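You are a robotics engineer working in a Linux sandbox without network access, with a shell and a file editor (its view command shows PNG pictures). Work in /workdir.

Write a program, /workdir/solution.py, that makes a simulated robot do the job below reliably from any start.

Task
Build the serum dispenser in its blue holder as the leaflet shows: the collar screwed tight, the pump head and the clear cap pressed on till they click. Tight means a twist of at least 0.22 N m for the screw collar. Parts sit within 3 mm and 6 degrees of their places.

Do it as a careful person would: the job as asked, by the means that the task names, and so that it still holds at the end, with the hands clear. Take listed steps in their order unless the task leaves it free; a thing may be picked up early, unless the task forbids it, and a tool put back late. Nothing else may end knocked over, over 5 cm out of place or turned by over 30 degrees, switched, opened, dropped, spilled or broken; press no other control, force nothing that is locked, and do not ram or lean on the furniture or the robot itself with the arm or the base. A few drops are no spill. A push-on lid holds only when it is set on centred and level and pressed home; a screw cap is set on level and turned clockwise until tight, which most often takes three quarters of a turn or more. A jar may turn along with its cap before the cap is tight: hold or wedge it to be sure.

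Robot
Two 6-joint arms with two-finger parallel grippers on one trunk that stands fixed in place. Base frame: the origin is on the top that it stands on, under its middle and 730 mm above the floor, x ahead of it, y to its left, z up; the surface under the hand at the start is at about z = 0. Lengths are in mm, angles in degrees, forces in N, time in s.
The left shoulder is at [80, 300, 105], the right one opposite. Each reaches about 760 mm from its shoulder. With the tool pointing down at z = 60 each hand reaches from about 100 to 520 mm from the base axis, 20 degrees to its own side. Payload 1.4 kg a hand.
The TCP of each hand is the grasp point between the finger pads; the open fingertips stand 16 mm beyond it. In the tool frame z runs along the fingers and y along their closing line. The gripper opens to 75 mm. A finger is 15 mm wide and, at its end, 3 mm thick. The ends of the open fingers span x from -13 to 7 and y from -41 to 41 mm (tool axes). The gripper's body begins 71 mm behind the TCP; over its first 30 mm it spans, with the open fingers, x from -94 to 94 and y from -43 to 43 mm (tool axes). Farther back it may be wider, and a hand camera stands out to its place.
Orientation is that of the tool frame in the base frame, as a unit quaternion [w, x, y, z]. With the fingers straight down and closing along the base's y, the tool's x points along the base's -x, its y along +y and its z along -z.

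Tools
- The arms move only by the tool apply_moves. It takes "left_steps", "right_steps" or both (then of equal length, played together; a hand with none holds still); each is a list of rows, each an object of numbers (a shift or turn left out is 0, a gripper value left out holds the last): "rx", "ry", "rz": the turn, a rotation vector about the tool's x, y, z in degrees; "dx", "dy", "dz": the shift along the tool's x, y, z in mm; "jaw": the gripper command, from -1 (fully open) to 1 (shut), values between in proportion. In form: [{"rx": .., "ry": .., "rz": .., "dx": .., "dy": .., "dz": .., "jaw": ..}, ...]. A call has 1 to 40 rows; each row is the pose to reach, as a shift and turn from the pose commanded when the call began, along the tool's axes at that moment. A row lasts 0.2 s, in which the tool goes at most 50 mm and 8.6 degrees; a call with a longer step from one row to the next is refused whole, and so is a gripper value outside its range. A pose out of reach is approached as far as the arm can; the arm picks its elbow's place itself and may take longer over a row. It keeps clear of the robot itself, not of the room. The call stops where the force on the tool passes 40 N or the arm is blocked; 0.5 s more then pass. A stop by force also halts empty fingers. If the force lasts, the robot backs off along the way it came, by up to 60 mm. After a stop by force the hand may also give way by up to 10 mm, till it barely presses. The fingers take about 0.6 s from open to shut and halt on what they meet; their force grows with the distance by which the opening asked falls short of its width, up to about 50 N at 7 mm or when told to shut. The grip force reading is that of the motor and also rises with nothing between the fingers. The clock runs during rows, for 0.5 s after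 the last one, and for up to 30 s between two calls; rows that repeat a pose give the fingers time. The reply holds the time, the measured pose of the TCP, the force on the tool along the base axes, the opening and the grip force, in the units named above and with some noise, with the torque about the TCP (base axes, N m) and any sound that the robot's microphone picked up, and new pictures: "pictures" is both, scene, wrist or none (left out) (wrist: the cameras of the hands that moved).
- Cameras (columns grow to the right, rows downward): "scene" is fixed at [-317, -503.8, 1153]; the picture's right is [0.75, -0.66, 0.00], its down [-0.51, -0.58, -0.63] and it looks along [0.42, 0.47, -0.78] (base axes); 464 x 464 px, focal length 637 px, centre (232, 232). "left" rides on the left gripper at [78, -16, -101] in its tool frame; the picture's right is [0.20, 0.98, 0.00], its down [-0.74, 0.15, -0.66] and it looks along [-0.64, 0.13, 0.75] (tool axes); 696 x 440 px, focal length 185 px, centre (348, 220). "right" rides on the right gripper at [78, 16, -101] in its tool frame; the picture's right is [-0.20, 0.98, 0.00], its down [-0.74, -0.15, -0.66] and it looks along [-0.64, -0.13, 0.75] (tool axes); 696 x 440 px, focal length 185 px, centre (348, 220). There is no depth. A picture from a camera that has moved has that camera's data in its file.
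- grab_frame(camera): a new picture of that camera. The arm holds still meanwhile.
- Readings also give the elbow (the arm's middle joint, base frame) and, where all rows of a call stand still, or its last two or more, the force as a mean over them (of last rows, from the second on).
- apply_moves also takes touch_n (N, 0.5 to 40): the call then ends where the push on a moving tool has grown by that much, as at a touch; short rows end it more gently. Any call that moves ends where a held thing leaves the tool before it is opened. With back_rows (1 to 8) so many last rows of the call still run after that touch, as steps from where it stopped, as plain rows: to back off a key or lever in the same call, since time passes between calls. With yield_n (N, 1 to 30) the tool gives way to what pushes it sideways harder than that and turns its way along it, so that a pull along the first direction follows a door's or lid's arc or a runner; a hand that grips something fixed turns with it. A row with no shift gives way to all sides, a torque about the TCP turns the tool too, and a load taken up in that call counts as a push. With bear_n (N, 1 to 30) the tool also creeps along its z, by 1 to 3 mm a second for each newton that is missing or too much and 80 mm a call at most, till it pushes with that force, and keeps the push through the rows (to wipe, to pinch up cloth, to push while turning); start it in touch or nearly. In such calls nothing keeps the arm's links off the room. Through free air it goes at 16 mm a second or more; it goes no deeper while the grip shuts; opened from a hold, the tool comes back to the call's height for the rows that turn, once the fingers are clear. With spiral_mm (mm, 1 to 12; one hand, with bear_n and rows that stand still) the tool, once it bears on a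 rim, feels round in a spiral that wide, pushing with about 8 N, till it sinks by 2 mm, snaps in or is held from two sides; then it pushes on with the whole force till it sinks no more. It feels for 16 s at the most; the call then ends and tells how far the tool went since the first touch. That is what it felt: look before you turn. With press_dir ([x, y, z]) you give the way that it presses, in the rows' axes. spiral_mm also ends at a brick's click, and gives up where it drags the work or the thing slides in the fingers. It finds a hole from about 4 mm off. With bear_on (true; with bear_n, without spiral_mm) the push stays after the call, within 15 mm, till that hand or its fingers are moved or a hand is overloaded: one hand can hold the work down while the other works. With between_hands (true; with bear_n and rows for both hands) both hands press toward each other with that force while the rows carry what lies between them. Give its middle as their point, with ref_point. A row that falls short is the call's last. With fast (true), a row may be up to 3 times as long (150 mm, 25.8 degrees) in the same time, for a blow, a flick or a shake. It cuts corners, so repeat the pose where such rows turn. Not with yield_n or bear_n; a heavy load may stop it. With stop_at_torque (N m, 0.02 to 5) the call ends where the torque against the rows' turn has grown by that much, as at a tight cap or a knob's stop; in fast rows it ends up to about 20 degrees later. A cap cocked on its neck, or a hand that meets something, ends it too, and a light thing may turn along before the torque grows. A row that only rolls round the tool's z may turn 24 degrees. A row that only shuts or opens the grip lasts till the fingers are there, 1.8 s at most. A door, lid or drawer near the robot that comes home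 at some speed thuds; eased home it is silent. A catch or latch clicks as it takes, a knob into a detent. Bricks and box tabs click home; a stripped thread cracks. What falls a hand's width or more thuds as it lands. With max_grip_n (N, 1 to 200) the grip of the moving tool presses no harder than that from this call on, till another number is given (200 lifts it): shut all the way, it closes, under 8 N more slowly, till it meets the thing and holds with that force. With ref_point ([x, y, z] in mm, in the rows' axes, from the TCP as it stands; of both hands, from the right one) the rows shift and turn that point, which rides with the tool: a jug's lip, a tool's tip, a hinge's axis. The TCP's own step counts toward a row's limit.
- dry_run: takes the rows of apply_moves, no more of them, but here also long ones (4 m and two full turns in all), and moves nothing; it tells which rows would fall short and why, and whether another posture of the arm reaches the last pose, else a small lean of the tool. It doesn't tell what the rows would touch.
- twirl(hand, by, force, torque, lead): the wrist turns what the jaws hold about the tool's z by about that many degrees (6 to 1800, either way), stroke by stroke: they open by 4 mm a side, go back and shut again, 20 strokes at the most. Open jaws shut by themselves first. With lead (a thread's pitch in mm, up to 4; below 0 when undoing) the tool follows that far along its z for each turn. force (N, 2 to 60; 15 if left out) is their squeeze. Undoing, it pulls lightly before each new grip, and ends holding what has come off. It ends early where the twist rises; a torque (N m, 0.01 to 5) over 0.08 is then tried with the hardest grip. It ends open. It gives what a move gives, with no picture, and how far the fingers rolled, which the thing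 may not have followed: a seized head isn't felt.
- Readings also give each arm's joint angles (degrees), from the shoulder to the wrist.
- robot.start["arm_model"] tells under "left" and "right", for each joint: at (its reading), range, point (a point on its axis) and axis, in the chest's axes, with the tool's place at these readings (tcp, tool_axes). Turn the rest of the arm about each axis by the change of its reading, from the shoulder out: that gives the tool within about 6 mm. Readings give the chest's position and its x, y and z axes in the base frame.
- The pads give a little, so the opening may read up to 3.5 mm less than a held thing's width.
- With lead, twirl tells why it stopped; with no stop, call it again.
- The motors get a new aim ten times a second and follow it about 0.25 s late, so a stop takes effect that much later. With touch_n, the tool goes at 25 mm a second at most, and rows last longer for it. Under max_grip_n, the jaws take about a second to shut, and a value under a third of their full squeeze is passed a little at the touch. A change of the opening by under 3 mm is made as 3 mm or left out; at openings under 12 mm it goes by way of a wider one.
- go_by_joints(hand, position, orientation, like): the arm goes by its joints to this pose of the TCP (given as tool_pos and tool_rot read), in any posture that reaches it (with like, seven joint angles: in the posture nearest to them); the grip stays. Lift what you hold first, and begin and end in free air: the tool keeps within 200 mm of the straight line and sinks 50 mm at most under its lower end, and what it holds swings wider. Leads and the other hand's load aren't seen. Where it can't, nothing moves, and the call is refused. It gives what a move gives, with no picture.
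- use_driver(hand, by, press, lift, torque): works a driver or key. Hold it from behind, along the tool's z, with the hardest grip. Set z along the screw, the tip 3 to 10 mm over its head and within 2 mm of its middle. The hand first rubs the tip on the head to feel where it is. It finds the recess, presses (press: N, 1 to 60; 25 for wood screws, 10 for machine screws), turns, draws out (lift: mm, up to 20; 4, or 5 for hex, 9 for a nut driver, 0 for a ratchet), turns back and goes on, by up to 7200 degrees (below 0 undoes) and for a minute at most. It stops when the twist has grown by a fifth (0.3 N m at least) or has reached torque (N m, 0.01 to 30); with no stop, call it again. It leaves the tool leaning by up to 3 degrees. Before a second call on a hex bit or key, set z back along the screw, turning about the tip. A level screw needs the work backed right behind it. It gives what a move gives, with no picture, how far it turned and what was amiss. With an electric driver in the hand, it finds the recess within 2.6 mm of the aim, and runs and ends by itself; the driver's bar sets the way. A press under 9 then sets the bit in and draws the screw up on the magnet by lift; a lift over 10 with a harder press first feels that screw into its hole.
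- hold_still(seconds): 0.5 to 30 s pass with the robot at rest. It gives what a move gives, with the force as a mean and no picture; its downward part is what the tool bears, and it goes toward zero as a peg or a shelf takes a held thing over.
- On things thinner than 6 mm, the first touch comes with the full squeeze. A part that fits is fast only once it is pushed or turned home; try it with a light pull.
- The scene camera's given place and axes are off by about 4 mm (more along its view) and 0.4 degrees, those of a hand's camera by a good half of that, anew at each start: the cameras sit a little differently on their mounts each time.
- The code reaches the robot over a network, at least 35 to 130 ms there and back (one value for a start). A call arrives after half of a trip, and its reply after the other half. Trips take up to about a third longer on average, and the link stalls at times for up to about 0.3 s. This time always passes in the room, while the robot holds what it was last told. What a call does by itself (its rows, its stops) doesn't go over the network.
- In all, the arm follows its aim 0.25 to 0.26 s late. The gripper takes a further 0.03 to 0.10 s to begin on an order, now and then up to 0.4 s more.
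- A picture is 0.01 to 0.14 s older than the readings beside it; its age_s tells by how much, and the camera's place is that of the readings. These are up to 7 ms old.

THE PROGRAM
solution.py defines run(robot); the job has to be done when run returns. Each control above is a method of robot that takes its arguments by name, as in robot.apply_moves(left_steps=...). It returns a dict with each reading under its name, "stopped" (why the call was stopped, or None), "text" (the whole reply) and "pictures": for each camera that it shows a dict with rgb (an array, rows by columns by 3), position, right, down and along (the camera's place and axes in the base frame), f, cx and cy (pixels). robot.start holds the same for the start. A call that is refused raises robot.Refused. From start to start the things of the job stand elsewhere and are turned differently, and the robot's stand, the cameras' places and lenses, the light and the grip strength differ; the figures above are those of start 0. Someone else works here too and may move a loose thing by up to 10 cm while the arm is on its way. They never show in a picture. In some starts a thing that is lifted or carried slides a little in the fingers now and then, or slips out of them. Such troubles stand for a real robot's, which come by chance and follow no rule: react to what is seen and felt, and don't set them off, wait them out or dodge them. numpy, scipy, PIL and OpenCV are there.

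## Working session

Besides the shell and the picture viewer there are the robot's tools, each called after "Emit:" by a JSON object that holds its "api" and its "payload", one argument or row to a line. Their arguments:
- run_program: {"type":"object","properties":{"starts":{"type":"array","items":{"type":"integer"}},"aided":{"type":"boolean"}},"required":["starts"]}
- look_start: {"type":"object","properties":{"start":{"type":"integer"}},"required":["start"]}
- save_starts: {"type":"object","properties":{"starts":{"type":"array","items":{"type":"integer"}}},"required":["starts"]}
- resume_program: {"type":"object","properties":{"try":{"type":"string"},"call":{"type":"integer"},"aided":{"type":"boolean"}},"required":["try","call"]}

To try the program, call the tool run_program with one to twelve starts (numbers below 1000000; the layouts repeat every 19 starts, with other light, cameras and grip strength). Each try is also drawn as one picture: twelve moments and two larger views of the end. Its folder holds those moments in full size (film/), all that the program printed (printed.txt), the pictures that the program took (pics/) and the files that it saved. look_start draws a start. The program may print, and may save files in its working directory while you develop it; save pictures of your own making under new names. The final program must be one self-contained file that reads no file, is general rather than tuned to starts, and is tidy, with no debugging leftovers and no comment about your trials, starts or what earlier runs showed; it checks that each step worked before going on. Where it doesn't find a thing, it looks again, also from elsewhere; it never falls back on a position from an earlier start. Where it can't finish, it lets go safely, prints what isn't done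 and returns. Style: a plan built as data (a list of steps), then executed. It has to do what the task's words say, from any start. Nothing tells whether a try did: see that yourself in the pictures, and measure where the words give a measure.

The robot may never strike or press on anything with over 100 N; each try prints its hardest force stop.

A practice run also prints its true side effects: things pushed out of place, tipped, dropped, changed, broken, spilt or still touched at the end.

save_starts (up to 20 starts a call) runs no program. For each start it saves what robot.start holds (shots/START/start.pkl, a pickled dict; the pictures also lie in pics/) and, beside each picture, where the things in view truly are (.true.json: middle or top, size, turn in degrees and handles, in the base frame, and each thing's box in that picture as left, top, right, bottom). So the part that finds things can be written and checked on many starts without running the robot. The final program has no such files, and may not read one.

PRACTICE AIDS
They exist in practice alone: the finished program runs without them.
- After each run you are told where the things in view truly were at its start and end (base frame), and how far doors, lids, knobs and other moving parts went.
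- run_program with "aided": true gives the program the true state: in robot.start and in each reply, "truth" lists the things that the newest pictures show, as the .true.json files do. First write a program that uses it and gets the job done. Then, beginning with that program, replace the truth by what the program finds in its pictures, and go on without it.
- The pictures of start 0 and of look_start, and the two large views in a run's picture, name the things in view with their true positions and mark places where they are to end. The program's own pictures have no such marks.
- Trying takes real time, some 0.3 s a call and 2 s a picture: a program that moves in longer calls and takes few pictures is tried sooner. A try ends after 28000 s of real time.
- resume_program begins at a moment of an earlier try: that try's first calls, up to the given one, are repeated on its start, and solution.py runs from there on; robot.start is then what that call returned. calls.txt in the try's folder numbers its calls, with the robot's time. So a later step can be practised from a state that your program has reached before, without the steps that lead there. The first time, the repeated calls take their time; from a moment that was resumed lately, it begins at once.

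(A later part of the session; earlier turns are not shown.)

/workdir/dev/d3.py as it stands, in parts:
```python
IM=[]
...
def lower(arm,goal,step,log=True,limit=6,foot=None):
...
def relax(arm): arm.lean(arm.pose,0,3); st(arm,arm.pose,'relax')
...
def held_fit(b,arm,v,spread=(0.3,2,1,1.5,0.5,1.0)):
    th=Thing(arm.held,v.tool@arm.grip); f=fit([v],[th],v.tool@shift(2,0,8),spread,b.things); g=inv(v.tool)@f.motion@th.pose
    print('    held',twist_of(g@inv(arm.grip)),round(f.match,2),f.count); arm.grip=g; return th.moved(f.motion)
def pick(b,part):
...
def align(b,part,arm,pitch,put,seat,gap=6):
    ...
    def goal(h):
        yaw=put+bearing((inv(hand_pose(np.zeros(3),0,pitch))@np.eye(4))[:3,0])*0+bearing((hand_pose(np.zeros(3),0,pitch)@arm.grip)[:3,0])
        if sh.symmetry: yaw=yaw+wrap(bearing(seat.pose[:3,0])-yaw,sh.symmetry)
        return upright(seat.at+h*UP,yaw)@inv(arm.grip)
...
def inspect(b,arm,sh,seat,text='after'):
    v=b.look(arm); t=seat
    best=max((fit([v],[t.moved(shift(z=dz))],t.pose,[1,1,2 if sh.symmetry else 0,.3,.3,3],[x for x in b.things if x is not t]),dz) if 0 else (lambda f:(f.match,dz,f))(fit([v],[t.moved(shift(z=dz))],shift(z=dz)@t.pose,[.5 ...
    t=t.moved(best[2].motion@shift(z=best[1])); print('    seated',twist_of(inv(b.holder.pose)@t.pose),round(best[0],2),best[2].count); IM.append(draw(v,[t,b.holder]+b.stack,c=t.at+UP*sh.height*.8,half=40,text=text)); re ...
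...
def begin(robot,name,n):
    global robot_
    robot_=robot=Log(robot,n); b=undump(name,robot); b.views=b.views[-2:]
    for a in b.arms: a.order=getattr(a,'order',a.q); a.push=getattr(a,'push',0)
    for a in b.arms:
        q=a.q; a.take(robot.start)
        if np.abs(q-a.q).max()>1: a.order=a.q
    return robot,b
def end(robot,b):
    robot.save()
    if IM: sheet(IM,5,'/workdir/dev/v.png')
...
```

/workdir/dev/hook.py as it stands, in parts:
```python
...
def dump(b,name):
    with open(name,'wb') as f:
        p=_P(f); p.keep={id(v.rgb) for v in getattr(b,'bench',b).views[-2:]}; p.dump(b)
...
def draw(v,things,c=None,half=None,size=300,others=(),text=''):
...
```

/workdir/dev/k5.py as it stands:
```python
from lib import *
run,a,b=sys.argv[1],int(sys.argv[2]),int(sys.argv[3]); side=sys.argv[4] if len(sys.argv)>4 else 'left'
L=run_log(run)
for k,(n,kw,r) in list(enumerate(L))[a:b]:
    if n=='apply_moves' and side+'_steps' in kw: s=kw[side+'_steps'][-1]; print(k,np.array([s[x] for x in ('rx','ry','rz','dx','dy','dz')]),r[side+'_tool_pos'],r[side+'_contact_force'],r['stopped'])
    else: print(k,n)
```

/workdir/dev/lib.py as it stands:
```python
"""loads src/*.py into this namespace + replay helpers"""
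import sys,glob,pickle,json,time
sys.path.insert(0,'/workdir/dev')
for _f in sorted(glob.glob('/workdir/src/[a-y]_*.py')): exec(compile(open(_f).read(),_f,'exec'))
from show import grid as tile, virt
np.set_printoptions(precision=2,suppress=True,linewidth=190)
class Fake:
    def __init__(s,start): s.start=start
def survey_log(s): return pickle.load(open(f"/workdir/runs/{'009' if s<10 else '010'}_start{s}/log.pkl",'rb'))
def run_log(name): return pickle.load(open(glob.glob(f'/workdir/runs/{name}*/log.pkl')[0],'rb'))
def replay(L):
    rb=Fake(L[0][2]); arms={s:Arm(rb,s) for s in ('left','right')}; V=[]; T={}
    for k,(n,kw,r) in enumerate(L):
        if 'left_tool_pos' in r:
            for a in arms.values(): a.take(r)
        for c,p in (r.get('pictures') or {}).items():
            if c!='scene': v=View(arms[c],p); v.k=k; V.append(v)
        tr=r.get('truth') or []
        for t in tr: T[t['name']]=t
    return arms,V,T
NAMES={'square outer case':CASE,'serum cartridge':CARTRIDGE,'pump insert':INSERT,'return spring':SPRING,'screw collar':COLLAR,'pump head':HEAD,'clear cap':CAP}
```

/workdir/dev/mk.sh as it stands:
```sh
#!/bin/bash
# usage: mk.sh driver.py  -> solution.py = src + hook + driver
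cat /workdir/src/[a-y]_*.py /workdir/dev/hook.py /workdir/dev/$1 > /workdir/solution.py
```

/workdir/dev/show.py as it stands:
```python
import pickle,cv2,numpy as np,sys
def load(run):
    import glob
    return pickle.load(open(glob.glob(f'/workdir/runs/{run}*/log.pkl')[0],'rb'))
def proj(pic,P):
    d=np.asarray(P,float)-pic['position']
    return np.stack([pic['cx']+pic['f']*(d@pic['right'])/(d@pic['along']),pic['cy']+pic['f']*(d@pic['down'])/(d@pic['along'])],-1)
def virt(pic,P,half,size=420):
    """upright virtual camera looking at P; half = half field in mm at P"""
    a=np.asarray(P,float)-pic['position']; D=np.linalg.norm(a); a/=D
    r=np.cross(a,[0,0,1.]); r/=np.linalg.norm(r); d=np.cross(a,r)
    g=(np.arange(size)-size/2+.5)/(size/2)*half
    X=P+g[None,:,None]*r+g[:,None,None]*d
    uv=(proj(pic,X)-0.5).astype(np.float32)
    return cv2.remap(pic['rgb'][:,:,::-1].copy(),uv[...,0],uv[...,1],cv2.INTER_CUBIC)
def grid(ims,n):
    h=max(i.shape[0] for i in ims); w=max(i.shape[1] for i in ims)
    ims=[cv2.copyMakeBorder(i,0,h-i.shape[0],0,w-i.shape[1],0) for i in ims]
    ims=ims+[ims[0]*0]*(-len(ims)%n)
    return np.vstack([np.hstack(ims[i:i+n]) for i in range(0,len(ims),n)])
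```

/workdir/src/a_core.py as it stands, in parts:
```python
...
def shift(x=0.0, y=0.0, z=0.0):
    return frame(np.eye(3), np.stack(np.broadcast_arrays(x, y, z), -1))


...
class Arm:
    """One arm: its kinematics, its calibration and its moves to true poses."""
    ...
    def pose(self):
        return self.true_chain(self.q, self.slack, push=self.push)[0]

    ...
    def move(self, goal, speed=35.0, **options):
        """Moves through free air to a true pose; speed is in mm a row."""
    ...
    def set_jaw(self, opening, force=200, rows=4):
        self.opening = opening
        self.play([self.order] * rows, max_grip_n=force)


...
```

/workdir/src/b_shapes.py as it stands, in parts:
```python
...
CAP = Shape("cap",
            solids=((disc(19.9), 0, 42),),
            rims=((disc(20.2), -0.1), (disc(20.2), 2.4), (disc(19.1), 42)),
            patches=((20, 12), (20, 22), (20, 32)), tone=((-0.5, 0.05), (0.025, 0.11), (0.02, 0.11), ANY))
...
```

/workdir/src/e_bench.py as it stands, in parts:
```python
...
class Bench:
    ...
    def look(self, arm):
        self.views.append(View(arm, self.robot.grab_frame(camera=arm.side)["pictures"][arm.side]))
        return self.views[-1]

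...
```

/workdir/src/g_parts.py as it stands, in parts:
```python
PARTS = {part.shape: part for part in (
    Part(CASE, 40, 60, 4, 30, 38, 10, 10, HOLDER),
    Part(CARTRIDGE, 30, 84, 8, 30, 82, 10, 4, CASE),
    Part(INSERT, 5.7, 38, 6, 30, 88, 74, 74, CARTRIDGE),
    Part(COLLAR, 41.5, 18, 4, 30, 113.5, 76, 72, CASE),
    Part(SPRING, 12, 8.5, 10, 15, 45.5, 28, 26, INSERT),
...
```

Emit:
{"api": "resume_program", "payload": {
  "try": "024_start0",
  "call": 522
}}

```text
start 0: the program ran to its end; ended at 740 s after 21 calls; force stops 0; side effects: none; picture: runs/025_start0/film.png
truly, at the start (base frame, mm): square outer case middle [242.0, 213.0, 41.0], turned -89.0 degrees; serum cartridge middle [118.0, 113.0, 44.0], turned 7.0 degrees; pump insert middle [361.0, 222.0, 23.0], turned 62.0 degrees; return spring middle [393.0, 171.0, 6.0], turned -150.0 degrees; screw collar middle [144.0, -23.0, 15.0], turned -16.0 degrees; pump head middle [175.0, 184.0, 13.0], turned 78.0 degrees; clear cap middle [277.0, -43.0, 21.0], turned 34.0 degrees; yellow hose plug middle [289.0, -185.0, 7.0], turned 180.0 degrees; black hose plug middle [243.0, -185.0, 7.0], turned 180.0 degrees; white hose plug middle [197.0, -185.0, 7.0], turned 180.0 degrees; pump stand middle [230.0, 290.0, 7.0], turned -90.0 degrees; red hose plug middle [151.0, -185.0, 7.0], turned 180.0 degrees; serum dispenser leaflet middle [523.0, 107.0, 133.0], turned -89.0 degrees; hose chart middle [547.0, -550.0, 114.0], turned -90.0 degrees
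truly, at the end (base frame, mm): square outer case middle [250.0, 100.0, 51.0], turned -177.0 degrees; pump insert middle [250.0, 100.0, 111.0], turned 22.0 degrees; screw collar middle [250.0, 100.0, 97.0], turned 9.0 degrees; pump head middle [250.0, 100.0, 131.0], turned 17.0 degrees; clear cap middle [277.0, -43.0, 21.0], turned 34.0 degrees; pump stand middle [230.0, 290.0, 7.0], turned -90.0 degrees; black hose plug middle [243.0, -185.0, 7.0], turned 180.0 degrees; yellow hose plug middle [289.0, -185.0, 7.0], turned 180.0 degrees; white hose plug middle [197.0, -185.0, 7.0], turned 180.0 degrees; serum dispenser leaflet middle [523.0, 107.0, 133.0], turned -89.0 degrees; red hose plug middle [151.0, -185.0, 7.0], turned 180.0 degrees; hose chart middle [547.0, -550.0, 114.0], turned -90.0 degrees
523 ld 0.0 foot  125.7 off [ 0.  -0.1  3.3] rot 0.1 F [ 2.1 -1.   3.9] w 20.8 49.9  
524 ld 2.1 foot  125.9 off [-0.2 -0.   3.7] rot 0.9 F [-0.3  1.5  3.5] w 20.8 50.4  
525 ld 4.5 foot  125.3 off [-0.4 -0.5  2.9] rot 0.8 F [-0.6  1.3  6.6] w 20.8 49.6  
526 ld 6.5 foot  125.3 off [-0.1 -0.9  3.5] rot 0.6 F [-0.2  0.2  7.3] w 20.8 49.7  
527 ld 8.7 foot  124.3 off [ 0.1 -0.6  2.5] rot 0.5 F [-1.   0.6  9.3] w 20.8 50.0  
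528 ld10.3 foot  124.0 off [-0.2 -0.8  3.2] rot 0.5 F [-1.  1. 10.] w 20.8 50.4  
529 ld12.4 foot  124.0 off [ 0.3 -0.6  3.5] rot 0.7 F [-0.4  1.  14.1] w 20.8 50.3  
530 ld14.7 foot  120.5 off [ 0.5 -1.   0. ] rot 0.5 F [-0.4  0.3 13.9] w 20.8 50.1  {'heard': 'snap'}
531 ld14.7 foot  120.1 off [ 0.6 -0.9  3.1] rot 0.4 F [ 0.3 -1.1 17.5] w 20.8 49.6  
532 ld16.7 foot  120.0 off [ 0.6 -1.1  3.4] rot 0.7 F [ 0.7 -0.3 18.7] w 20.8 50.3  
533 ld18.9 foot  120.0 off [ 0.6 -1.1  3.5] rot 0.7 F [-1.4  1.2 20. ] w 20.8 49.9  
534 ld21.2 foot  119.6 off [-0.  -1.1  3.1] rot 0.6 F [-0.2  1.4 23.9] w 20.8 50.2  
535 ld23.2 foot  117.7 off [-0.1 -0.7  1.6] rot 0.5 F [-0.1  0.2 24.3] w 20.8 50.2  
536 ld24.3 foot  117.3 off [-0.4 -1.   3. ] rot 0.5 F [ 0.9 -1.7 27.4] w 20.8 50.2  
537 ld26.2 foot  116.2 off [-0.5 -1.1  2.5] rot 0.5 F [-0.5  1.  27.4] w 20.8 50.2  
538 ld27.8 foot  116.2 off [-0.6 -1.3  3.5] rot 0.6 F [-0.9  1.  28.4] w 20.8 50.1  
    held [ 0.05  0.36 -0.07 -0.15  0.07  0.13] 0.97 30
540 relax    off [0. 0. 0.] rot 0.0 F [-1.3  2.6 -1.3] w 20.8 50.0  
[245.72 105.81 119.15]
    seated [ -0.05  -0.56   1.18  -0.52   0.02 118.82] 0.93 68
```

View /workdir/dev/v.png

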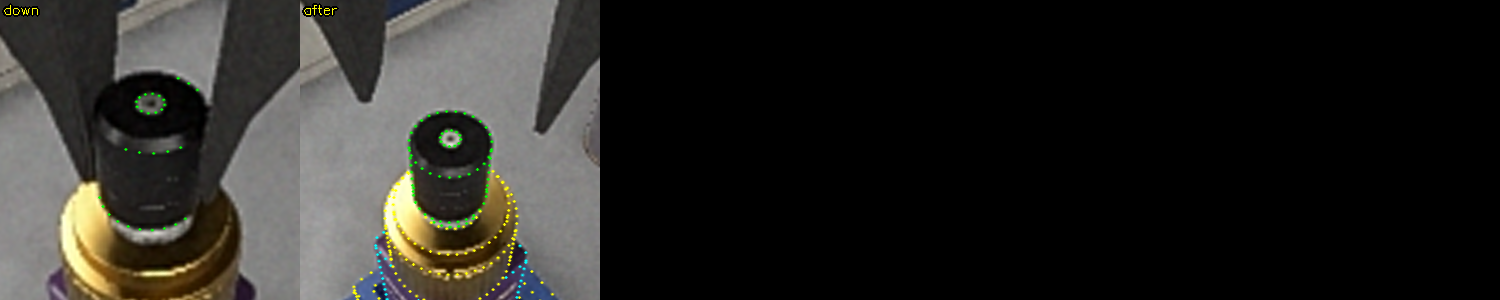

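```bash
cd /workdir && cp dev/d2.py dev/d3.py && cat >> dev/d3.py <<'E'
def run(robot):
    robot,b=begin(robot,'/workdir/runs/025_start0/ck_543.pkl',543)
    try:
        part=PARTS[CAP]
        arm,pitch,put,seat=pick(b,part); goal=align(b,part,arm,pitch,put,seat,4); dump(b,f'ck_{robot.n}.pkl')
        lower(arm,goal(12),8,False)
        lower(arm,goal(-4),3.5,limit=28); v=b.look(arm); IM.append(draw(v,[held_fit(b,arm,v,(.3,2,1,1.5,.5,3))],half=50,text='down')); relax(arm); print((arm.pose@arm.grip)[:3,3])
        arm.held=None; arm.set_jaw(part.opening); arm.move(shift(z=35)@arm.pose,10)
        b.stack.append(inspect(b,arm,part.shape,seat))
        dump(b,f'ck_{robot.n}.pkl')
    finally: end(robot,b)
E
sed -i 's/half=60/half=50/g' dev/d3.py; dev/mk.sh d3.py
```

```text
(no output)
```

Emit:
{"api": "resume_program", "payload": {
  "try": "025_start0",
  "call": 543
}}

```text
start 0: the program ran to its end; ended at 802 s after 59 calls; force stops 0; side effects: none; picture: runs/026_start0/film.png
truly, at the start (base frame, mm): square outer case middle [242.0, 213.0, 41.0], turned -89.0 degrees; serum cartridge middle [118.0, 113.0, 44.0], turned 7.0 degrees; pump insert middle [361.0, 222.0, 23.0], turned 62.0 degrees; return spring middle [393.0, 171.0, 6.0], turned -150.0 degrees; screw collar middle [144.0, -23.0, 15.0], turned -16.0 degrees; pump head middle [175.0, 184.0, 13.0], turned 78.0 degrees; clear cap middle [277.0, -43.0, 21.0], turned 34.0 degrees; yellow hose plug middle [289.0, -185.0, 7.0], turned 180.0 degrees; black hose plug middle [243.0, -185.0, 7.0], turned 180.0 degrees; white hose plug middle [197.0, -185.0, 7.0], turned 180.0 degrees; pump stand middle [230.0, 290.0, 7.0], turned -90.0 degrees; red hose plug middle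 [151.0, -185.0, 7.0], turned 180.0 degrees; serum dispenser leaflet middle [523.0, 107.0, 133.0], turned -89.0 degrees; hose chart middle [547.0, -550.0, 114.0], turned -90.0 degrees
truly, at the end (base frame, mm): square outer case middle [250.0, 100.0, 51.0], turned -176.0 degrees; screw collar middle [250.0, 100.0, 97.0], turned 9.0 degrees; pump head middle [250.0, 100.0, 131.0], turned 17.0 degrees; clear cap middle [250.0, 100.0, 128.0], turned 48.0 degrees; pump stand middle [230.0, 290.0, 7.0], turned -90.0 degrees; black hose plug middle [243.0, -185.0, 7.0], turned 180.0 degrees; yellow hose plug middle [289.0, -185.0, 7.0], turned 180.0 degrees; white hose plug middle [197.0, -185.0, 7.0], turned 180.0 degrees; serum dispenser leaflet middle [523.0, 107.0, 133.0], turned -89.0 degrees; red hose plug middle [151.0, -185.0, 7.0], turned 180.0 degrees; hose chart middle [547.0, -550.0, 114.0], turned -90.0 degrees
== cap left 10.0 -57.31822141779462 -46.480965784035334
547 hover    off [-0.1  0.1 -4.9] rot 0.5 F [ 0.7 -1.6  0.7] w 57.8 0.1  
553 settle   off [-0.9  0.8 -2.2] rot 0.6 F [-2.7  3.5 -1.9] w 57.8 0.0  
    see [ 0.    0.    0.   -0.12 -0.41  0.  ] 0.76 126
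564 at       off [ 0.6 -0.2  0.6] rot 0.4 F [-0.3  0.1 -0.4] w 57.8 0.0  
565 shut     off [-0.1 -0.3  1.4] rot 0.2 F [-0.9 -0.8  0.4] w 39.8 13.6  
    see [ 0.    0.    0.    0.3  -0.91  0.  ] 0.75 89
    axis in tool [1.58 0.68 4.73]
    held [-0.04 -0.88  0.08  0.85 -0.11 -1.2 ] 0.82 89
572 over     off [ 0.2 -0.5  0.7] rot 0.3 F [ 0.2 -0.1 -1.2] w 39.8 13.4  
578 settle   off [ 0.1 -1.1  0.3] rot 0.2 F [ 0.9 -1.   0.3] w 39.8 14.1  
    held [ 0.13 -0.29 -0.23  0.07 -0.16 -0.05] 0.72 90
    base holder [-0.07 -0.1 ] 0.92 171
    base collar [0.41 0.07] 0.78 115
    base spring [0. 0.] 0.0 0
    base pump head [0.63 0.16] 0.91 19
584 settle   off [ 0.1 -0.   0.3] rot 0.3 F [ 0.3 -0.8 -0.5] w 39.8 13.5  
    held [ 0.12 -0.04 -0.19 -0.14 -0.01  0.13] 0.75 90
    base holder [-0.24  0.22] 0.88 173
    base collar [0.24 0.33] 0.77 115
    base spring [0. 0.] 0.0 0
    base pump head [0.39 0.44] 0.98 18
590 ld 0.0 foot  114.0 off [-0.5  0.1  0.4] rot 0.4 F [ 0.5 -0.3  0.6] w 39.8 13.4  
591 ld 0.3 foot  113.6 off [-0.8  0.2  3.1] rot 0.7 F [ 1.3 -0.5  3.8] w 39.8 13.2  
592 ld 2.3 foot  113.7 off [-0.9 -0.2  3.6] rot 0.8 F [ 0.7 -0.6  4.9] w 39.8 13.2  
593 ld 4.6 foot  113.4 off [-0.4  0.   3.2] rot 1.0 F [-1.4 -0.1  5.1] w 39.8 13.5  
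594 ld 6.7 foot  113.5 off [-0.1  0.   3.6] rot 0.9 F [ 0.1 -1.2  9.7] w 39.8 13.6  
595 ld 9.1 foot  113.5 off [-0.1  0.   3.5] rot 0.7 F [-1.  -0.7  9.1] w 39.8 13.5  
596 ld11.3 foot  112.8 off [ 0.  -0.2  2.7] rot 0.7 F [-1.  -2.  12.8] w 39.8 14.7  
597 ld13.1 foot  102.0 off [-0.   1.5 -7.3] rot 1.1 F [ 0.6 -0.6  7.8] w 39.7 13.3  {'heard': 'snap'}
    held [-0.2  -2.55  0.39 -0.41  0.38 -0.69] 0.43 61
599 relax    off [0. 0. 0.] rot 0.0 F [-1.9  1.4 -0.7] w 39.6 12.8  
[245.47 107.38 101.94]
    seated [  0.04  -0.38   1.18  -0.84   0.06 107.05] 0.61 126
```

```bash
cd /workdir && head -12 runs/026_start0/printed.txt
```

```text
== cap left 10.0 -57.31822141779462 -46.480965784035334
547 hover    off [-0.1  0.1 -4.9] rot 0.5 F [ 0.7 -1.6  0.7] w 57.8 0.1  
553 settle   off [-0.9  0.8 -2.2] rot 0.6 F [-2.7  3.5 -1.9] w 57.8 0.0  
    see [ 0.    0.    0.   -0.12 -0.41  0.  ] 0.76 126
564 at       off [ 0.6 -0.2  0.6] rot 0.4 F [-0.3  0.1 -0.4] w 57.8 0.0  
565 shut     off [-0.1 -0.3  1.4] rot 0.2 F [-0.9 -0.8  0.4] w 39.8 13.6  
    see [ 0.    0.    0.    0.3  -0.91  0.  ] 0.75 89
    axis in tool [1.58 0.68 4.73]
    held [-0.04 -0.88  0.08  0.85 -0.11 -1.2 ] 0.82 89
572 over     off [ 0.2 -0.5  0.7] rot 0.3 F [ 0.2 -0.1 -1.2] w 39.8 13.4  
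578 settle   off [ 0.1 -1.1  0.3] rot 0.2 F [ 0.9 -1.   0.3] w 39.8 14.1  
    held [ 0.13 -0.29 -0.23  0.07 -0.16 -0.05] 0.72 90
```

View /workdir/dev/v.png

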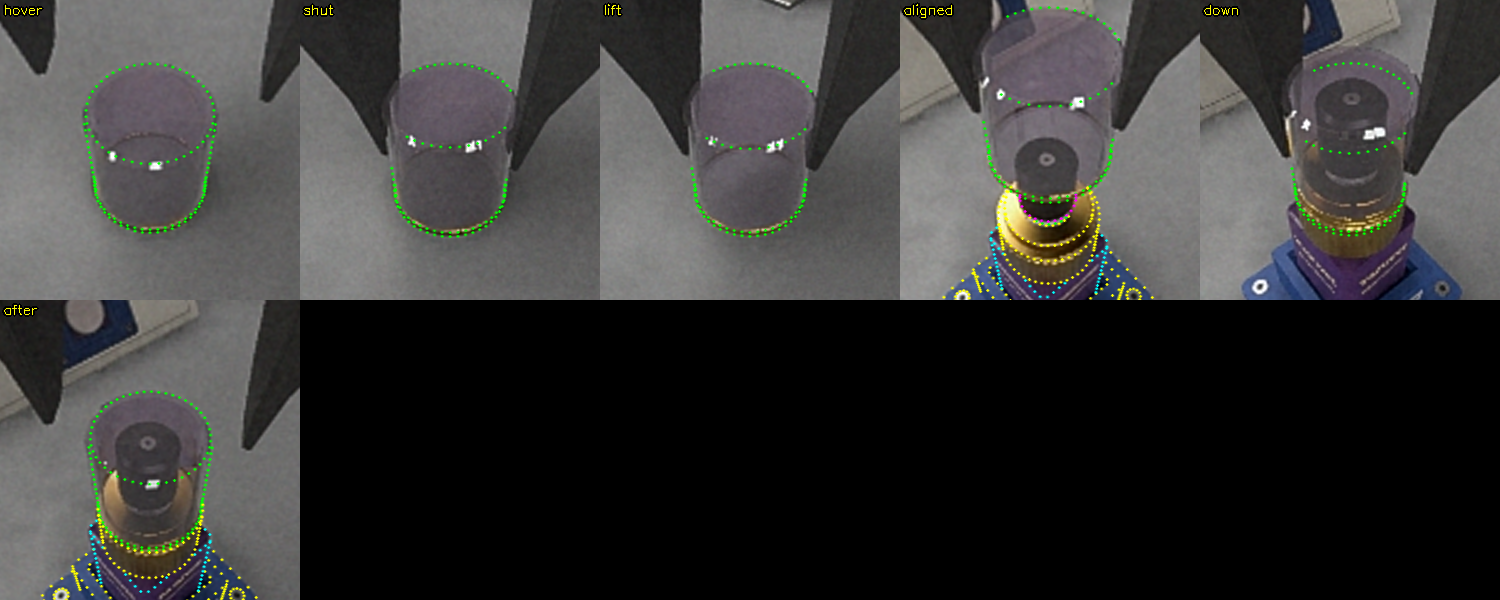

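```bash
cd /workdir/dev && python3 k5.py 026 1 22 && python3 - <<'E'
from lib import *
L=run_log('026'); 
for k in (4,5,10): print(L[k][2]['left_joint angles'],L[k][2]['left_elbow'],L[k][2]['right_tool_pos'])
L0=run_log('012_start0'); arm=Arm(Fake(L0[0][2]),'left'); print(arm.limits)
print([l for l in L[4][2]['text'].split('\n') if not l.startswith(('left_','right_','chest'))])
E
```

```text
1 [ 0.02  0.    0.1  -1.45 -0.34 -8.04] [246.9, 90.6, 181.6] [-1.1, 1.2, -2.2] None
2 [  3.33  -1.87   9.61 -64.48 -61.87   9.88] [242.4, 1.0, 183.9] [-0.3, 1.9, -0.5] None
3 [  0.19   0.08  -0.03 -56.64   0.86  28.17] [275.4, -51.4, 170.6] [-1.6, 2.3, -0.3] None
4 [ 0.04  0.02 -0.07 19.52 -0.99 88.39] [272.0, -53.3, 75.1] [0.7, -1.6, 0.7] None
5 [-0.19 -0.44  0.13 -1.03 -0.   -4.41] [271.7, -52.4, 77.5] [-0.9, 1.2, -2.0] None
6 [-0.04 -0.63  0.26 -1.4  -0.12 -2.12] [271.5, -54.3, 81.1] [0.4, -0.1, -0.2] None
7 [-0.13  0.34 -0.17  0.63  0.98  0.73] [271.3, -53.2, 81.1] [0.2, 0.8, -0.3] None
8 [-0.29  0.3  -0.26 -0.28  1.38  0.93] [272.3, -53.0, 83.7] [-0.9, 1.8, -0.7] None
9 [0.16 0.19 0.09 0.52 0.36 3.18] [273.1, -54.0, 82.8] [-0.5, 0.6, -0.1] None
10 [0.17 0.42 0.08 1.46 0.29 2.13] [272.8, -51.6, 77.8] [-2.7, 3.5, -1.9] None
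11 grab_frame
12 [ 0.28 -0.19 -0.24  1.07  0.06 11.84] [272.5, -54.3, 68.4] [0.5, -0.6, 0.0] None
13 [ 0.05  0.19  0.22  2.71 -1.58 10.18] [271.3, -54.0, 57.9] [0.1, -0.5, 0.3] None
14 [ 0.01 -0.14  0.02  1.64 -0.12  9.52] [273.0, -54.1, 50.2] [1.8, -3.5, 1.7] None
15 [-0.05  0.82 -0.2   4.99  1.53 11.22] [271.2, -52.2, 36.9] [2.3, -4.7, 0.5] None
16 [-0.28 -0.7  -0.03 -1.59  0.55 -0.52] [271.0, -52.2, 33.3] [0.9, -1.4, -0.2] None
17 [-0.06 -0.62  0.17 -2.61  0.   -3.86] [271.0, -52.9, 35.4] [0.5, -1.4, -1.4] None
18 [-0.05 -0.4  -0.   -1.7  -0.06 -2.11] [272.6, -54.9, 39.2] [2.9, -4.2, 0.0] None
19 [ 0.15  0.34  0.16  1.25 -0.44  0.76] [272.2, -54.4, 38.7] [-0.4, 0.7, 0.4] None
20 [ 0.03  0.16  0.06  0.6  -0.19  0.44] [272.4, -54.2, 38.6] [-0.2, 0.1, -0.1] None
21 [-0.01  0.15 -0.32  0.51 -0.37  0.37] [272.4, -54.2, 38.7] [-0.3, 0.1, -0.4] None
[58.4, 30.4, 0.0, 76.4, 61.3, 88.3, -0.9] [140.0, 169.0, 333.2] [249.8, -384.9, 183.5]
[58.4, 30.3, 0.0, 76.0, 61.9, 88.4, -0.8] [140.0, 169.0, 333.2] [249.8, -384.9, 183.5]
[58.3, 30.2, 0.0, 76.1, 61.8, 88.3, -1.2] [140.0, 170.0, 333.1] [249.8, -384.9, 183.5]
[[-148.  173.]
 [ -88.  118.]
 [   2.  175.]
 [ -88.   88.]
 [   2.  178.]
 [-118.  118.]]
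['t: 747.8', "left joints allow a turn about the tool's z of: [120.0, -120.0]"]
```

```bash
cd /workdir && ls -la . src dev runs && wc -l src/*.py dev/*.py && cat dev/mk.sh
```

```text
.:
total 92
drwxr-xr-x  8 agent agent  4096 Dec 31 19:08 .
drwxr-xr-x 22 root  root   4096 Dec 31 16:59 ..
drwxr-xr-x  3 agent agent  4096 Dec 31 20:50 dev
drwxr-xr-x  2 agent agent  4096 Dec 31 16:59 pics
drwxr-xr-x 46 agent agent  4096 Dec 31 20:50 runs
drwxr-xr-x 21 agent agent  4096 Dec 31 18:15 shots
-rw-r--r--  1 agent agent 59045 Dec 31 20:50 solution.py
drwxr-xr-x  2 agent agent  4096 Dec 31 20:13 src
drwxr-xr-x  3 agent agent  4096 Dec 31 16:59 start0

dev:
total 705364
drwxr-xr-x 3 agent agent      4096 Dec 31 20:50 .
drwxr-xr-x 8 agent agent      4096 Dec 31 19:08 ..
drwxr-xr-x 2 agent agent      4096 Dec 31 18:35 __pycache__
-rw-r--r-- 1 agent agent      2007 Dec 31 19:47 a.txt
-rw-r--r-- 1 agent agent      2229 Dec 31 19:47 b.txt
-rw-r--r-- 1 agent agent      1244 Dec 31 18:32 base.py
-rw-r--r-- 1 agent agent    178763 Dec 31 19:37 bench_0.pkl
-rw-r--r-- 1 agent agent    172703 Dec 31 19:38 bench_1.pkl
-rw-r--r-- 1 agent agent    160431 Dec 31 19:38 bench_10.pkl
-rw-r--r-- 1 agent agent    122999 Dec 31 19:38 bench_11.pkl
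-rw-r--r-- 1 agent agent    155606 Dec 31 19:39 bench_12.pkl
-rw-r--r-- 1 agent agent    181724 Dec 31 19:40 bench_13.pkl
-rw-r--r-- 1 agent agent    171789 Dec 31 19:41 bench_14.pkl
-rw-r--r-- 1 agent agent    169037 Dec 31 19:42 bench_15.pkl
-rw-r--r-- 1 agent agent    183770 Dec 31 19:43 bench_16.pkl
-rw-r--r-- 1 agent agent    161472 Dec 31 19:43 bench_17.pkl
-rw-r--r-- 1 agent agent    133939 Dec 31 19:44 bench_18.pkl
-rw-r--r-- 1 agent agent    163599 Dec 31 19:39 bench_2.pkl
-rw-r--r-- 1 agent agent    187015 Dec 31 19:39 bench_3.pkl
-rw-r--r-- 1 agent agent    165309 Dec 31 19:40 bench_4.pkl
-rw-r--r-- 1 agent agent    155993 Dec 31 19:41 bench_5.pkl
-rw-r--r-- 1 agent agent    182961 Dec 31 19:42 bench_6.pkl
-rw-r--r-- 1 agent agent    175523 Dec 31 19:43 bench_7.pkl
-rw-r--r-- 1 agent agent    165108 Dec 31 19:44 bench_8.pkl
-rw-r--r-- 1 agent agent    190623 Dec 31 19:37 bench_9.pkl
-rw-r--r-- 1 agent agent      1977 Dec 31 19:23 cal_0.pkl
-rw-r--r-- 1 agent agent      1977 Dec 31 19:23 cal_1.pkl
-rw-r--r-- 1 agent agent      1977 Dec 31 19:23 cal_10.pkl
-rw-r--r-- 1 agent agent      1977 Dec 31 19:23 cal_11.pkl
-rw-r--r-- 1 agent agent      1977 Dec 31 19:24 cal_12.pkl
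-rw-r--r-- 1 agent agent      1977 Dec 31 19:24 cal_13.pkl
-rw-r--r-- 1 agent agent      1977 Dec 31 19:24 cal_14.pkl
-rw-r--r-- 1 agent agent      1977 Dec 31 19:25 cal_15.pkl
-rw-r--r-- 1 agent agent      1977 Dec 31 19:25 cal_16.pkl
-rw-r--r-- 1 agent agent      1977 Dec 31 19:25 cal_17.pkl
-rw-r--r-- 1 agent agent      1977 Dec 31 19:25 cal_18.pkl
-rw-r--r-- 1 agent agent      1977 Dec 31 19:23 cal_2.pkl
-rw-r--r-- 1 agent agent      1977 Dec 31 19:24 cal_3.pkl
-rw-r--r-- 1 agent agent      1977 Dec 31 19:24 cal_4.pkl
-rw-r--r-- 1 agent agent      1977 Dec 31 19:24 cal_5.pkl
-rw-r--r-- 1 agent agent      1977 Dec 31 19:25 cal_6.pkl
-rw-r--r-- 1 agent agent      1977 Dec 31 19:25 cal_7.pkl
-rw-r--r-- 1 agent agent      1977 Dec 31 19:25 cal_8.pkl
-rw-r--r-- 1 agent agent      1977 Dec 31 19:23 cal_9.pkl
-rw-r--r-- 1 agent agent      2094 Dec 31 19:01 carve.py
-rw-r--r-- 1 agent agent   2077832 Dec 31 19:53 ck_012_48.pkl
-rw-r--r-- 1 agent agent     48058 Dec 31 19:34 cloud_0.pkl
-rw-r--r-- 1 agent agent     55594 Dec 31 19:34 cloud_1.pkl
-rw-r--r-- 1 agent agent      3921 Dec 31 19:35 cloud_11.pkl
-rw-r--r-- 1 agent agent     47050 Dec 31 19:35 cloud_12.pkl
-rw-r--r-- 1 agent agent     42514 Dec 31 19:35 cloud_14.pkl
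-rw-r--r-- 1 agent agent     10234 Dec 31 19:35 cloud_18.pkl
-rw-r--r-- 1 agent agent     51610 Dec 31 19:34 cloud_3.pkl
-rw-r--r-- 1 agent agent     25210 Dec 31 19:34 cloud_4.pkl
-rw-r--r-- 1 agent agent     69763 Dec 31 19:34 cloud_9.pkl
-rw-r--r-- 1 agent agent       301 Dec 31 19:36 d1.py
-rw-r--r-- 1 agent agent      5023 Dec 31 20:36 d2.py
-rw-r--r-- 1 agent agent      5666 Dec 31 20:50 d3.py
-rw-r--r-- 1 agent agent       629 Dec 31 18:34 ex.py
-rw-r--r-- 1 agent agent      2195 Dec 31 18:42 fitk.py
-rw-r--r-- 1 agent agent      2309 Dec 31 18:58 fitk2.py
-rw-r--r-- 1 agent agent       485 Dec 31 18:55 g1.py
-rw-r--r-- 1 agent agent       600 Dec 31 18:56 g2.py
-rw-r--r-- 1 agent agent       974 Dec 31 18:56 g3.py
-rw-r--r-- 1 agent agent      5174 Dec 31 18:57 g4.py
-rw-r--r-- 1 agent agent      2066 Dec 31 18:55 gauge.py
-rw-r--r-- 1 agent agent      5277 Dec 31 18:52 geo.py
-rw-r--r-- 1 agent agent      2889 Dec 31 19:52 hook.py
-rw-r--r-- 1 agent agent       898 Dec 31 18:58 hs.py
-rw-r--r-- 1 agent agent       894 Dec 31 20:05 k1.py
-rw-r--r-- 1 agent agent       562 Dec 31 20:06 k2.py
-rw-r--r-- 1 agent agent       509 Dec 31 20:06 k3.py
-rw-r--r-- 1 agent agent       562 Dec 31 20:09 k4.py
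-rw-r--r-- 1 agent agent       399 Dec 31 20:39 k5.py
-rw-r--r-- 1 agent agent      1313 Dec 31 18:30 kin.py
-rw-r--r-- 1 agent agent       704 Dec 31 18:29 lay.py
-rw-r--r-- 1 agent agent       340 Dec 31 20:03 leaf.py
-rw-r--r-- 1 agent agent      1156 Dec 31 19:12 lib.py
-rw-r--r-- 1 agent agent   3363564 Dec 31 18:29 m0.png
-rw-r--r-- 1 agent agent   3113278 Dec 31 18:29 m1.png
-rw-r--r-- 1 agent agent      2134 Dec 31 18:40 mask_left.png
-rw-r--r-- 1 agent agent      2132 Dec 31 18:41 mask_right.png
-rwxr-xr-x 1 agent agent       163 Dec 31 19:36 mk.sh
-rw-r--r-- 1 agent agent      2091 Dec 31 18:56 models.py
-rw-r--r-- 1 agent agent       399 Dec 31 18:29 mont.py
-rw-r--r-- 1 agent agent      1878 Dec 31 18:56 obj1.pkl
-rw-r--r-- 1 agent agent      1933 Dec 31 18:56 obj2.pkl
-rw-r--r-- 1 agent agent      1797 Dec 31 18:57 obj3.pkl
-rw-r--r-- 1 agent agent   2225855 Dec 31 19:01 occ.npy
-rw-r--r-- 1 agent agent   6823216 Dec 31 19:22 ra.pkl
-rw-r--r-- 1 agent agent   7260260 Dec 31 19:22 rb.pkl
-rw-r--r-- 1 agent agent       609 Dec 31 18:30 reach.py
-rw-r--r-- 1 agent agent      6440 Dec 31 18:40 sfm.py
-rw-r--r-- 1 agent agent       481 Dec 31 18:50 sfm2.py
-rw-r--r-- 1 agent agent  84714749 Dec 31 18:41 sfm_005.pkl
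-rw-r--r-- 1 agent agent  94150257 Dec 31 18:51 sfm_geo.pkl
-rw-r--r-- 1 agent agent  94207876 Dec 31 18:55 sfm_geo2.pkl
-rw-r--r-- 1 agent agent 230206565 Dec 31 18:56 sfm_geo3.pkl
-rw-r--r-- 1 agent agent  94233933 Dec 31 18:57 sfm_geo4_0.pkl
-rw-r--r-- 1 agent agent  94233933 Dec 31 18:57 sfm_geo4_1.pkl
-rw-r--r-- 1 agent agent      1071 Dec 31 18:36 show.py
-rw-r--r-- 1 agent agent     13143 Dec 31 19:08 survey_solution.py
-rw-r--r-- 1 agent agent       631 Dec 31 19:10 sv.py
-rw-r--r-- 1 agent agent      1671 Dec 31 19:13 t1.py
-rw-r--r-- 1 agent agent       977 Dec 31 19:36 t10.py
-rw-r--r-- 1 agent agent      1412 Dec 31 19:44 t11.py
-rw-r--r-- 1 agent agent      1776 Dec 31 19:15 t2.py
-rw-r--r-- 1 agent agent       950 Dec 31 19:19 t3.py
-rw-r--r-- 1 agent agent      2086 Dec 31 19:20 t4.py
-rw-r--r-- 1 agent agent       824 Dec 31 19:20 t5.py
-rw-r--r-- 1 agent agent       624 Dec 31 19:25 t6.py
-rw-r--r-- 1 agent agent      2021 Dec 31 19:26 t7.py
-rw-r--r-- 1 agent agent       837 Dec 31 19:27 t8.py
-rw-r--r-- 1 agent agent       896 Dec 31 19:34 t9.py
-rw-r--r-- 1 agent agent    730112 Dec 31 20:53 v.png
-rw-r--r-- 1 agent agent    986810 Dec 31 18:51 v2.png

runs:
total 184
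drwxr-xr-x 46 agent agent 4096 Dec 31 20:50 .
drwxr-xr-x  8 agent agent 4096 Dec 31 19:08 ..
drwxr-xr-x  3 agent agent 4096 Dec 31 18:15 002_start1
drwxr-xr-x  4 agent agent 4096 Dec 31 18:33 003_start0
drwxr-xr-x  4 agent agent 4096 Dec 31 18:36 004_start0
drwxr-xr-x  4 agent agent 4096 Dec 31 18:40 005_start0
drwxr-xr-x  4 agent agent 4096 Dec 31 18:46 006_start0
drwxr-xr-x  4 agent agent 4096 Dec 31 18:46 006_start1
drwxr-xr-x  4 agent agent 4096 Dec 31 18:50 007_start0
drwxr-xr-x  4 agent agent 4096 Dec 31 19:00 008_start0
drwxr-xr-x  4 agent agent 4096 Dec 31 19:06 009_start0
drwxr-xr-x  4 agent agent 4096 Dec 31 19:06 009_start1
drwxr-xr-x  4 agent agent 4096 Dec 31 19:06 009_start2
drwxr-xr-x  4 agent agent 4096 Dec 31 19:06 009_start3
drwxr-xr-x  4 agent agent 4096 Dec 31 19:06 009_start4
drwxr-xr-x  4 agent agent 4096 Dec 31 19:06 009_start5
drwxr-xr-x  4 agent agent 4096 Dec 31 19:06 009_start6
drwxr-xr-x  4 agent agent 4096 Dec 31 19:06 009_start7
drwxr-xr-x  4 agent agent 4096 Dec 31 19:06 009_start8
drwxr-xr-x  4 agent agent 4096 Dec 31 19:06 009_start9
drwxr-xr-x  4 agent agent 4096 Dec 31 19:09 010_start10
drwxr-xr-x  4 agent agent 4096 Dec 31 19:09 010_start11
drwxr-xr-x  4 agent agent 4096 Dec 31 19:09 010_start12
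drwxr-xr-x  4 agent agent 4096 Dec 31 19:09 010_start13
drwxr-xr-x  4 agent agent 4096 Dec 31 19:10 010_start14
drwxr-xr-x  4 agent agent 4096 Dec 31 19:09 010_start15
drwxr-xr-x  4 agent agent 4096 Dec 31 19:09 010_start16
drwxr-xr-x  4 agent agent 4096 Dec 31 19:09 010_start17
drwxr-xr-x  4 agent agent 4096 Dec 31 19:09 010_start18
drwxr-xr-x  4 agent agent 4096 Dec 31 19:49 011_start0
drwxr-xr-x  4 agent agent 4096 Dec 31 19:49 011_start1
drwxr-xr-x  4 agent agent 4096 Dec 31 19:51 012_start0
drwxr-xr-x  4 agent agent 4096 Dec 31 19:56 013_start0
drwxr-xr-x  4 agent agent 4096 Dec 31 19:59 014_start0
drwxr-xr-x  4 agent agent 4096 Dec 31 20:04 015_start0
drwxr-xr-x  4 agent agent 4096 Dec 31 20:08 016_start0
drwxr-xr-x  4 agent agent 4096 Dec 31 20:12 017_start0
drwxr-xr-x  4 agent agent 4096 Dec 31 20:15 018_start0
drwxr-xr-x  4 agent agent 4096 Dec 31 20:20 019_start0
drwxr-xr-x  4 agent agent 4096 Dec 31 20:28 020_start0
drwxr-xr-x  4 agent agent 4096 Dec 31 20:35 021_start0
drwxr-xr-x  4 agent agent 4096 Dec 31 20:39 022_start0
drwxr-xr-x  4 agent agent 4096 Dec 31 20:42 023_start0
drwxr-xr-x  4 agent agent 4096 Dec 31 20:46 024_start0
drwxr-xr-x  4 agent agent 4096 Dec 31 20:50 025_start0
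drwxr-xr-x  4 agent agent 4096 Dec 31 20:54 026_start0

src:
total 68
drwxr-xr-x 2 agent agent  4096 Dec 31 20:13 .
drwxr-xr-x 8 agent agent  4096 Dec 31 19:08 ..
-rw-r--r-- 1 agent agent 12196 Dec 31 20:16 a_core.py
-rw-r--r-- 1 agent agent  6571 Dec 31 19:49 b_shapes.py
-rw-r--r-- 1 agent agent 14289 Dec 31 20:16 c_vision.py
-rw-r--r-- 1 agent agent  3374 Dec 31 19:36 d_calib.py
-rw-r--r-- 1 agent agent  7040 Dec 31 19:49 e_bench.py
-rw-r--r-- 1 agent agent  6600 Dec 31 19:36 f_plan.py
-rw-r--r-- 1 agent agent   420 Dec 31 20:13 g_parts.py
   271 src/a_core.py
   145 src/b_shapes.py
   262 src/c_vision.py
    65 src/d_calib.py
   143 src/e_bench.py
   136 src/f_plan.py
    10 src/g_parts.py
    21 dev/base.py
    29 dev/carve.py
     6 dev/d1.py
    66 dev/d2.py
    77 dev/d3.py
    16 dev/ex.py
    40 dev/fitk.py
    36 dev/fitk2.py
     9 dev/g1.py
    13 dev/g2.py
    17 dev/g3.py
    64 dev/g4.py
    35 dev/gauge.py
    83 dev/geo.py
    53 dev/hook.py
    14 dev/hs.py
    14 dev/k1.py
    11 dev/k2.py
     9 dev/k3.py
     8 dev/k4.py
     6 dev/k5.py
    29 dev/kin.py
    12 dev/lay.py
     7 dev/leaf.py
    21 dev/lib.py
    23 dev/models.py
    11 dev/mont.py
    15 dev/reach.py
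   100 dev/sfm.py
    12 dev/sfm2.py
    20 dev/show.py
   291 dev/survey_solution.py
    12 dev/sv.py
    23 dev/t1.py
    12 dev/t10.py
    16 dev/t11.py
    33 dev/t2.py
    17 dev/t3.py
    30 dev/t4.py
    14 dev/t5.py
    10 dev/t6.py
    27 dev/t7.py
    12 dev/t8.py
    13 dev/t9.py
  2419 total
#!/bin/bash
# usage: mk.sh driver.py  -> solution.py = src + hook + driver
cat /workdir/src/[a-y]_*.py /workdir/dev/hook.py /workdir/dev/$1 > /workdir/solution.py
```

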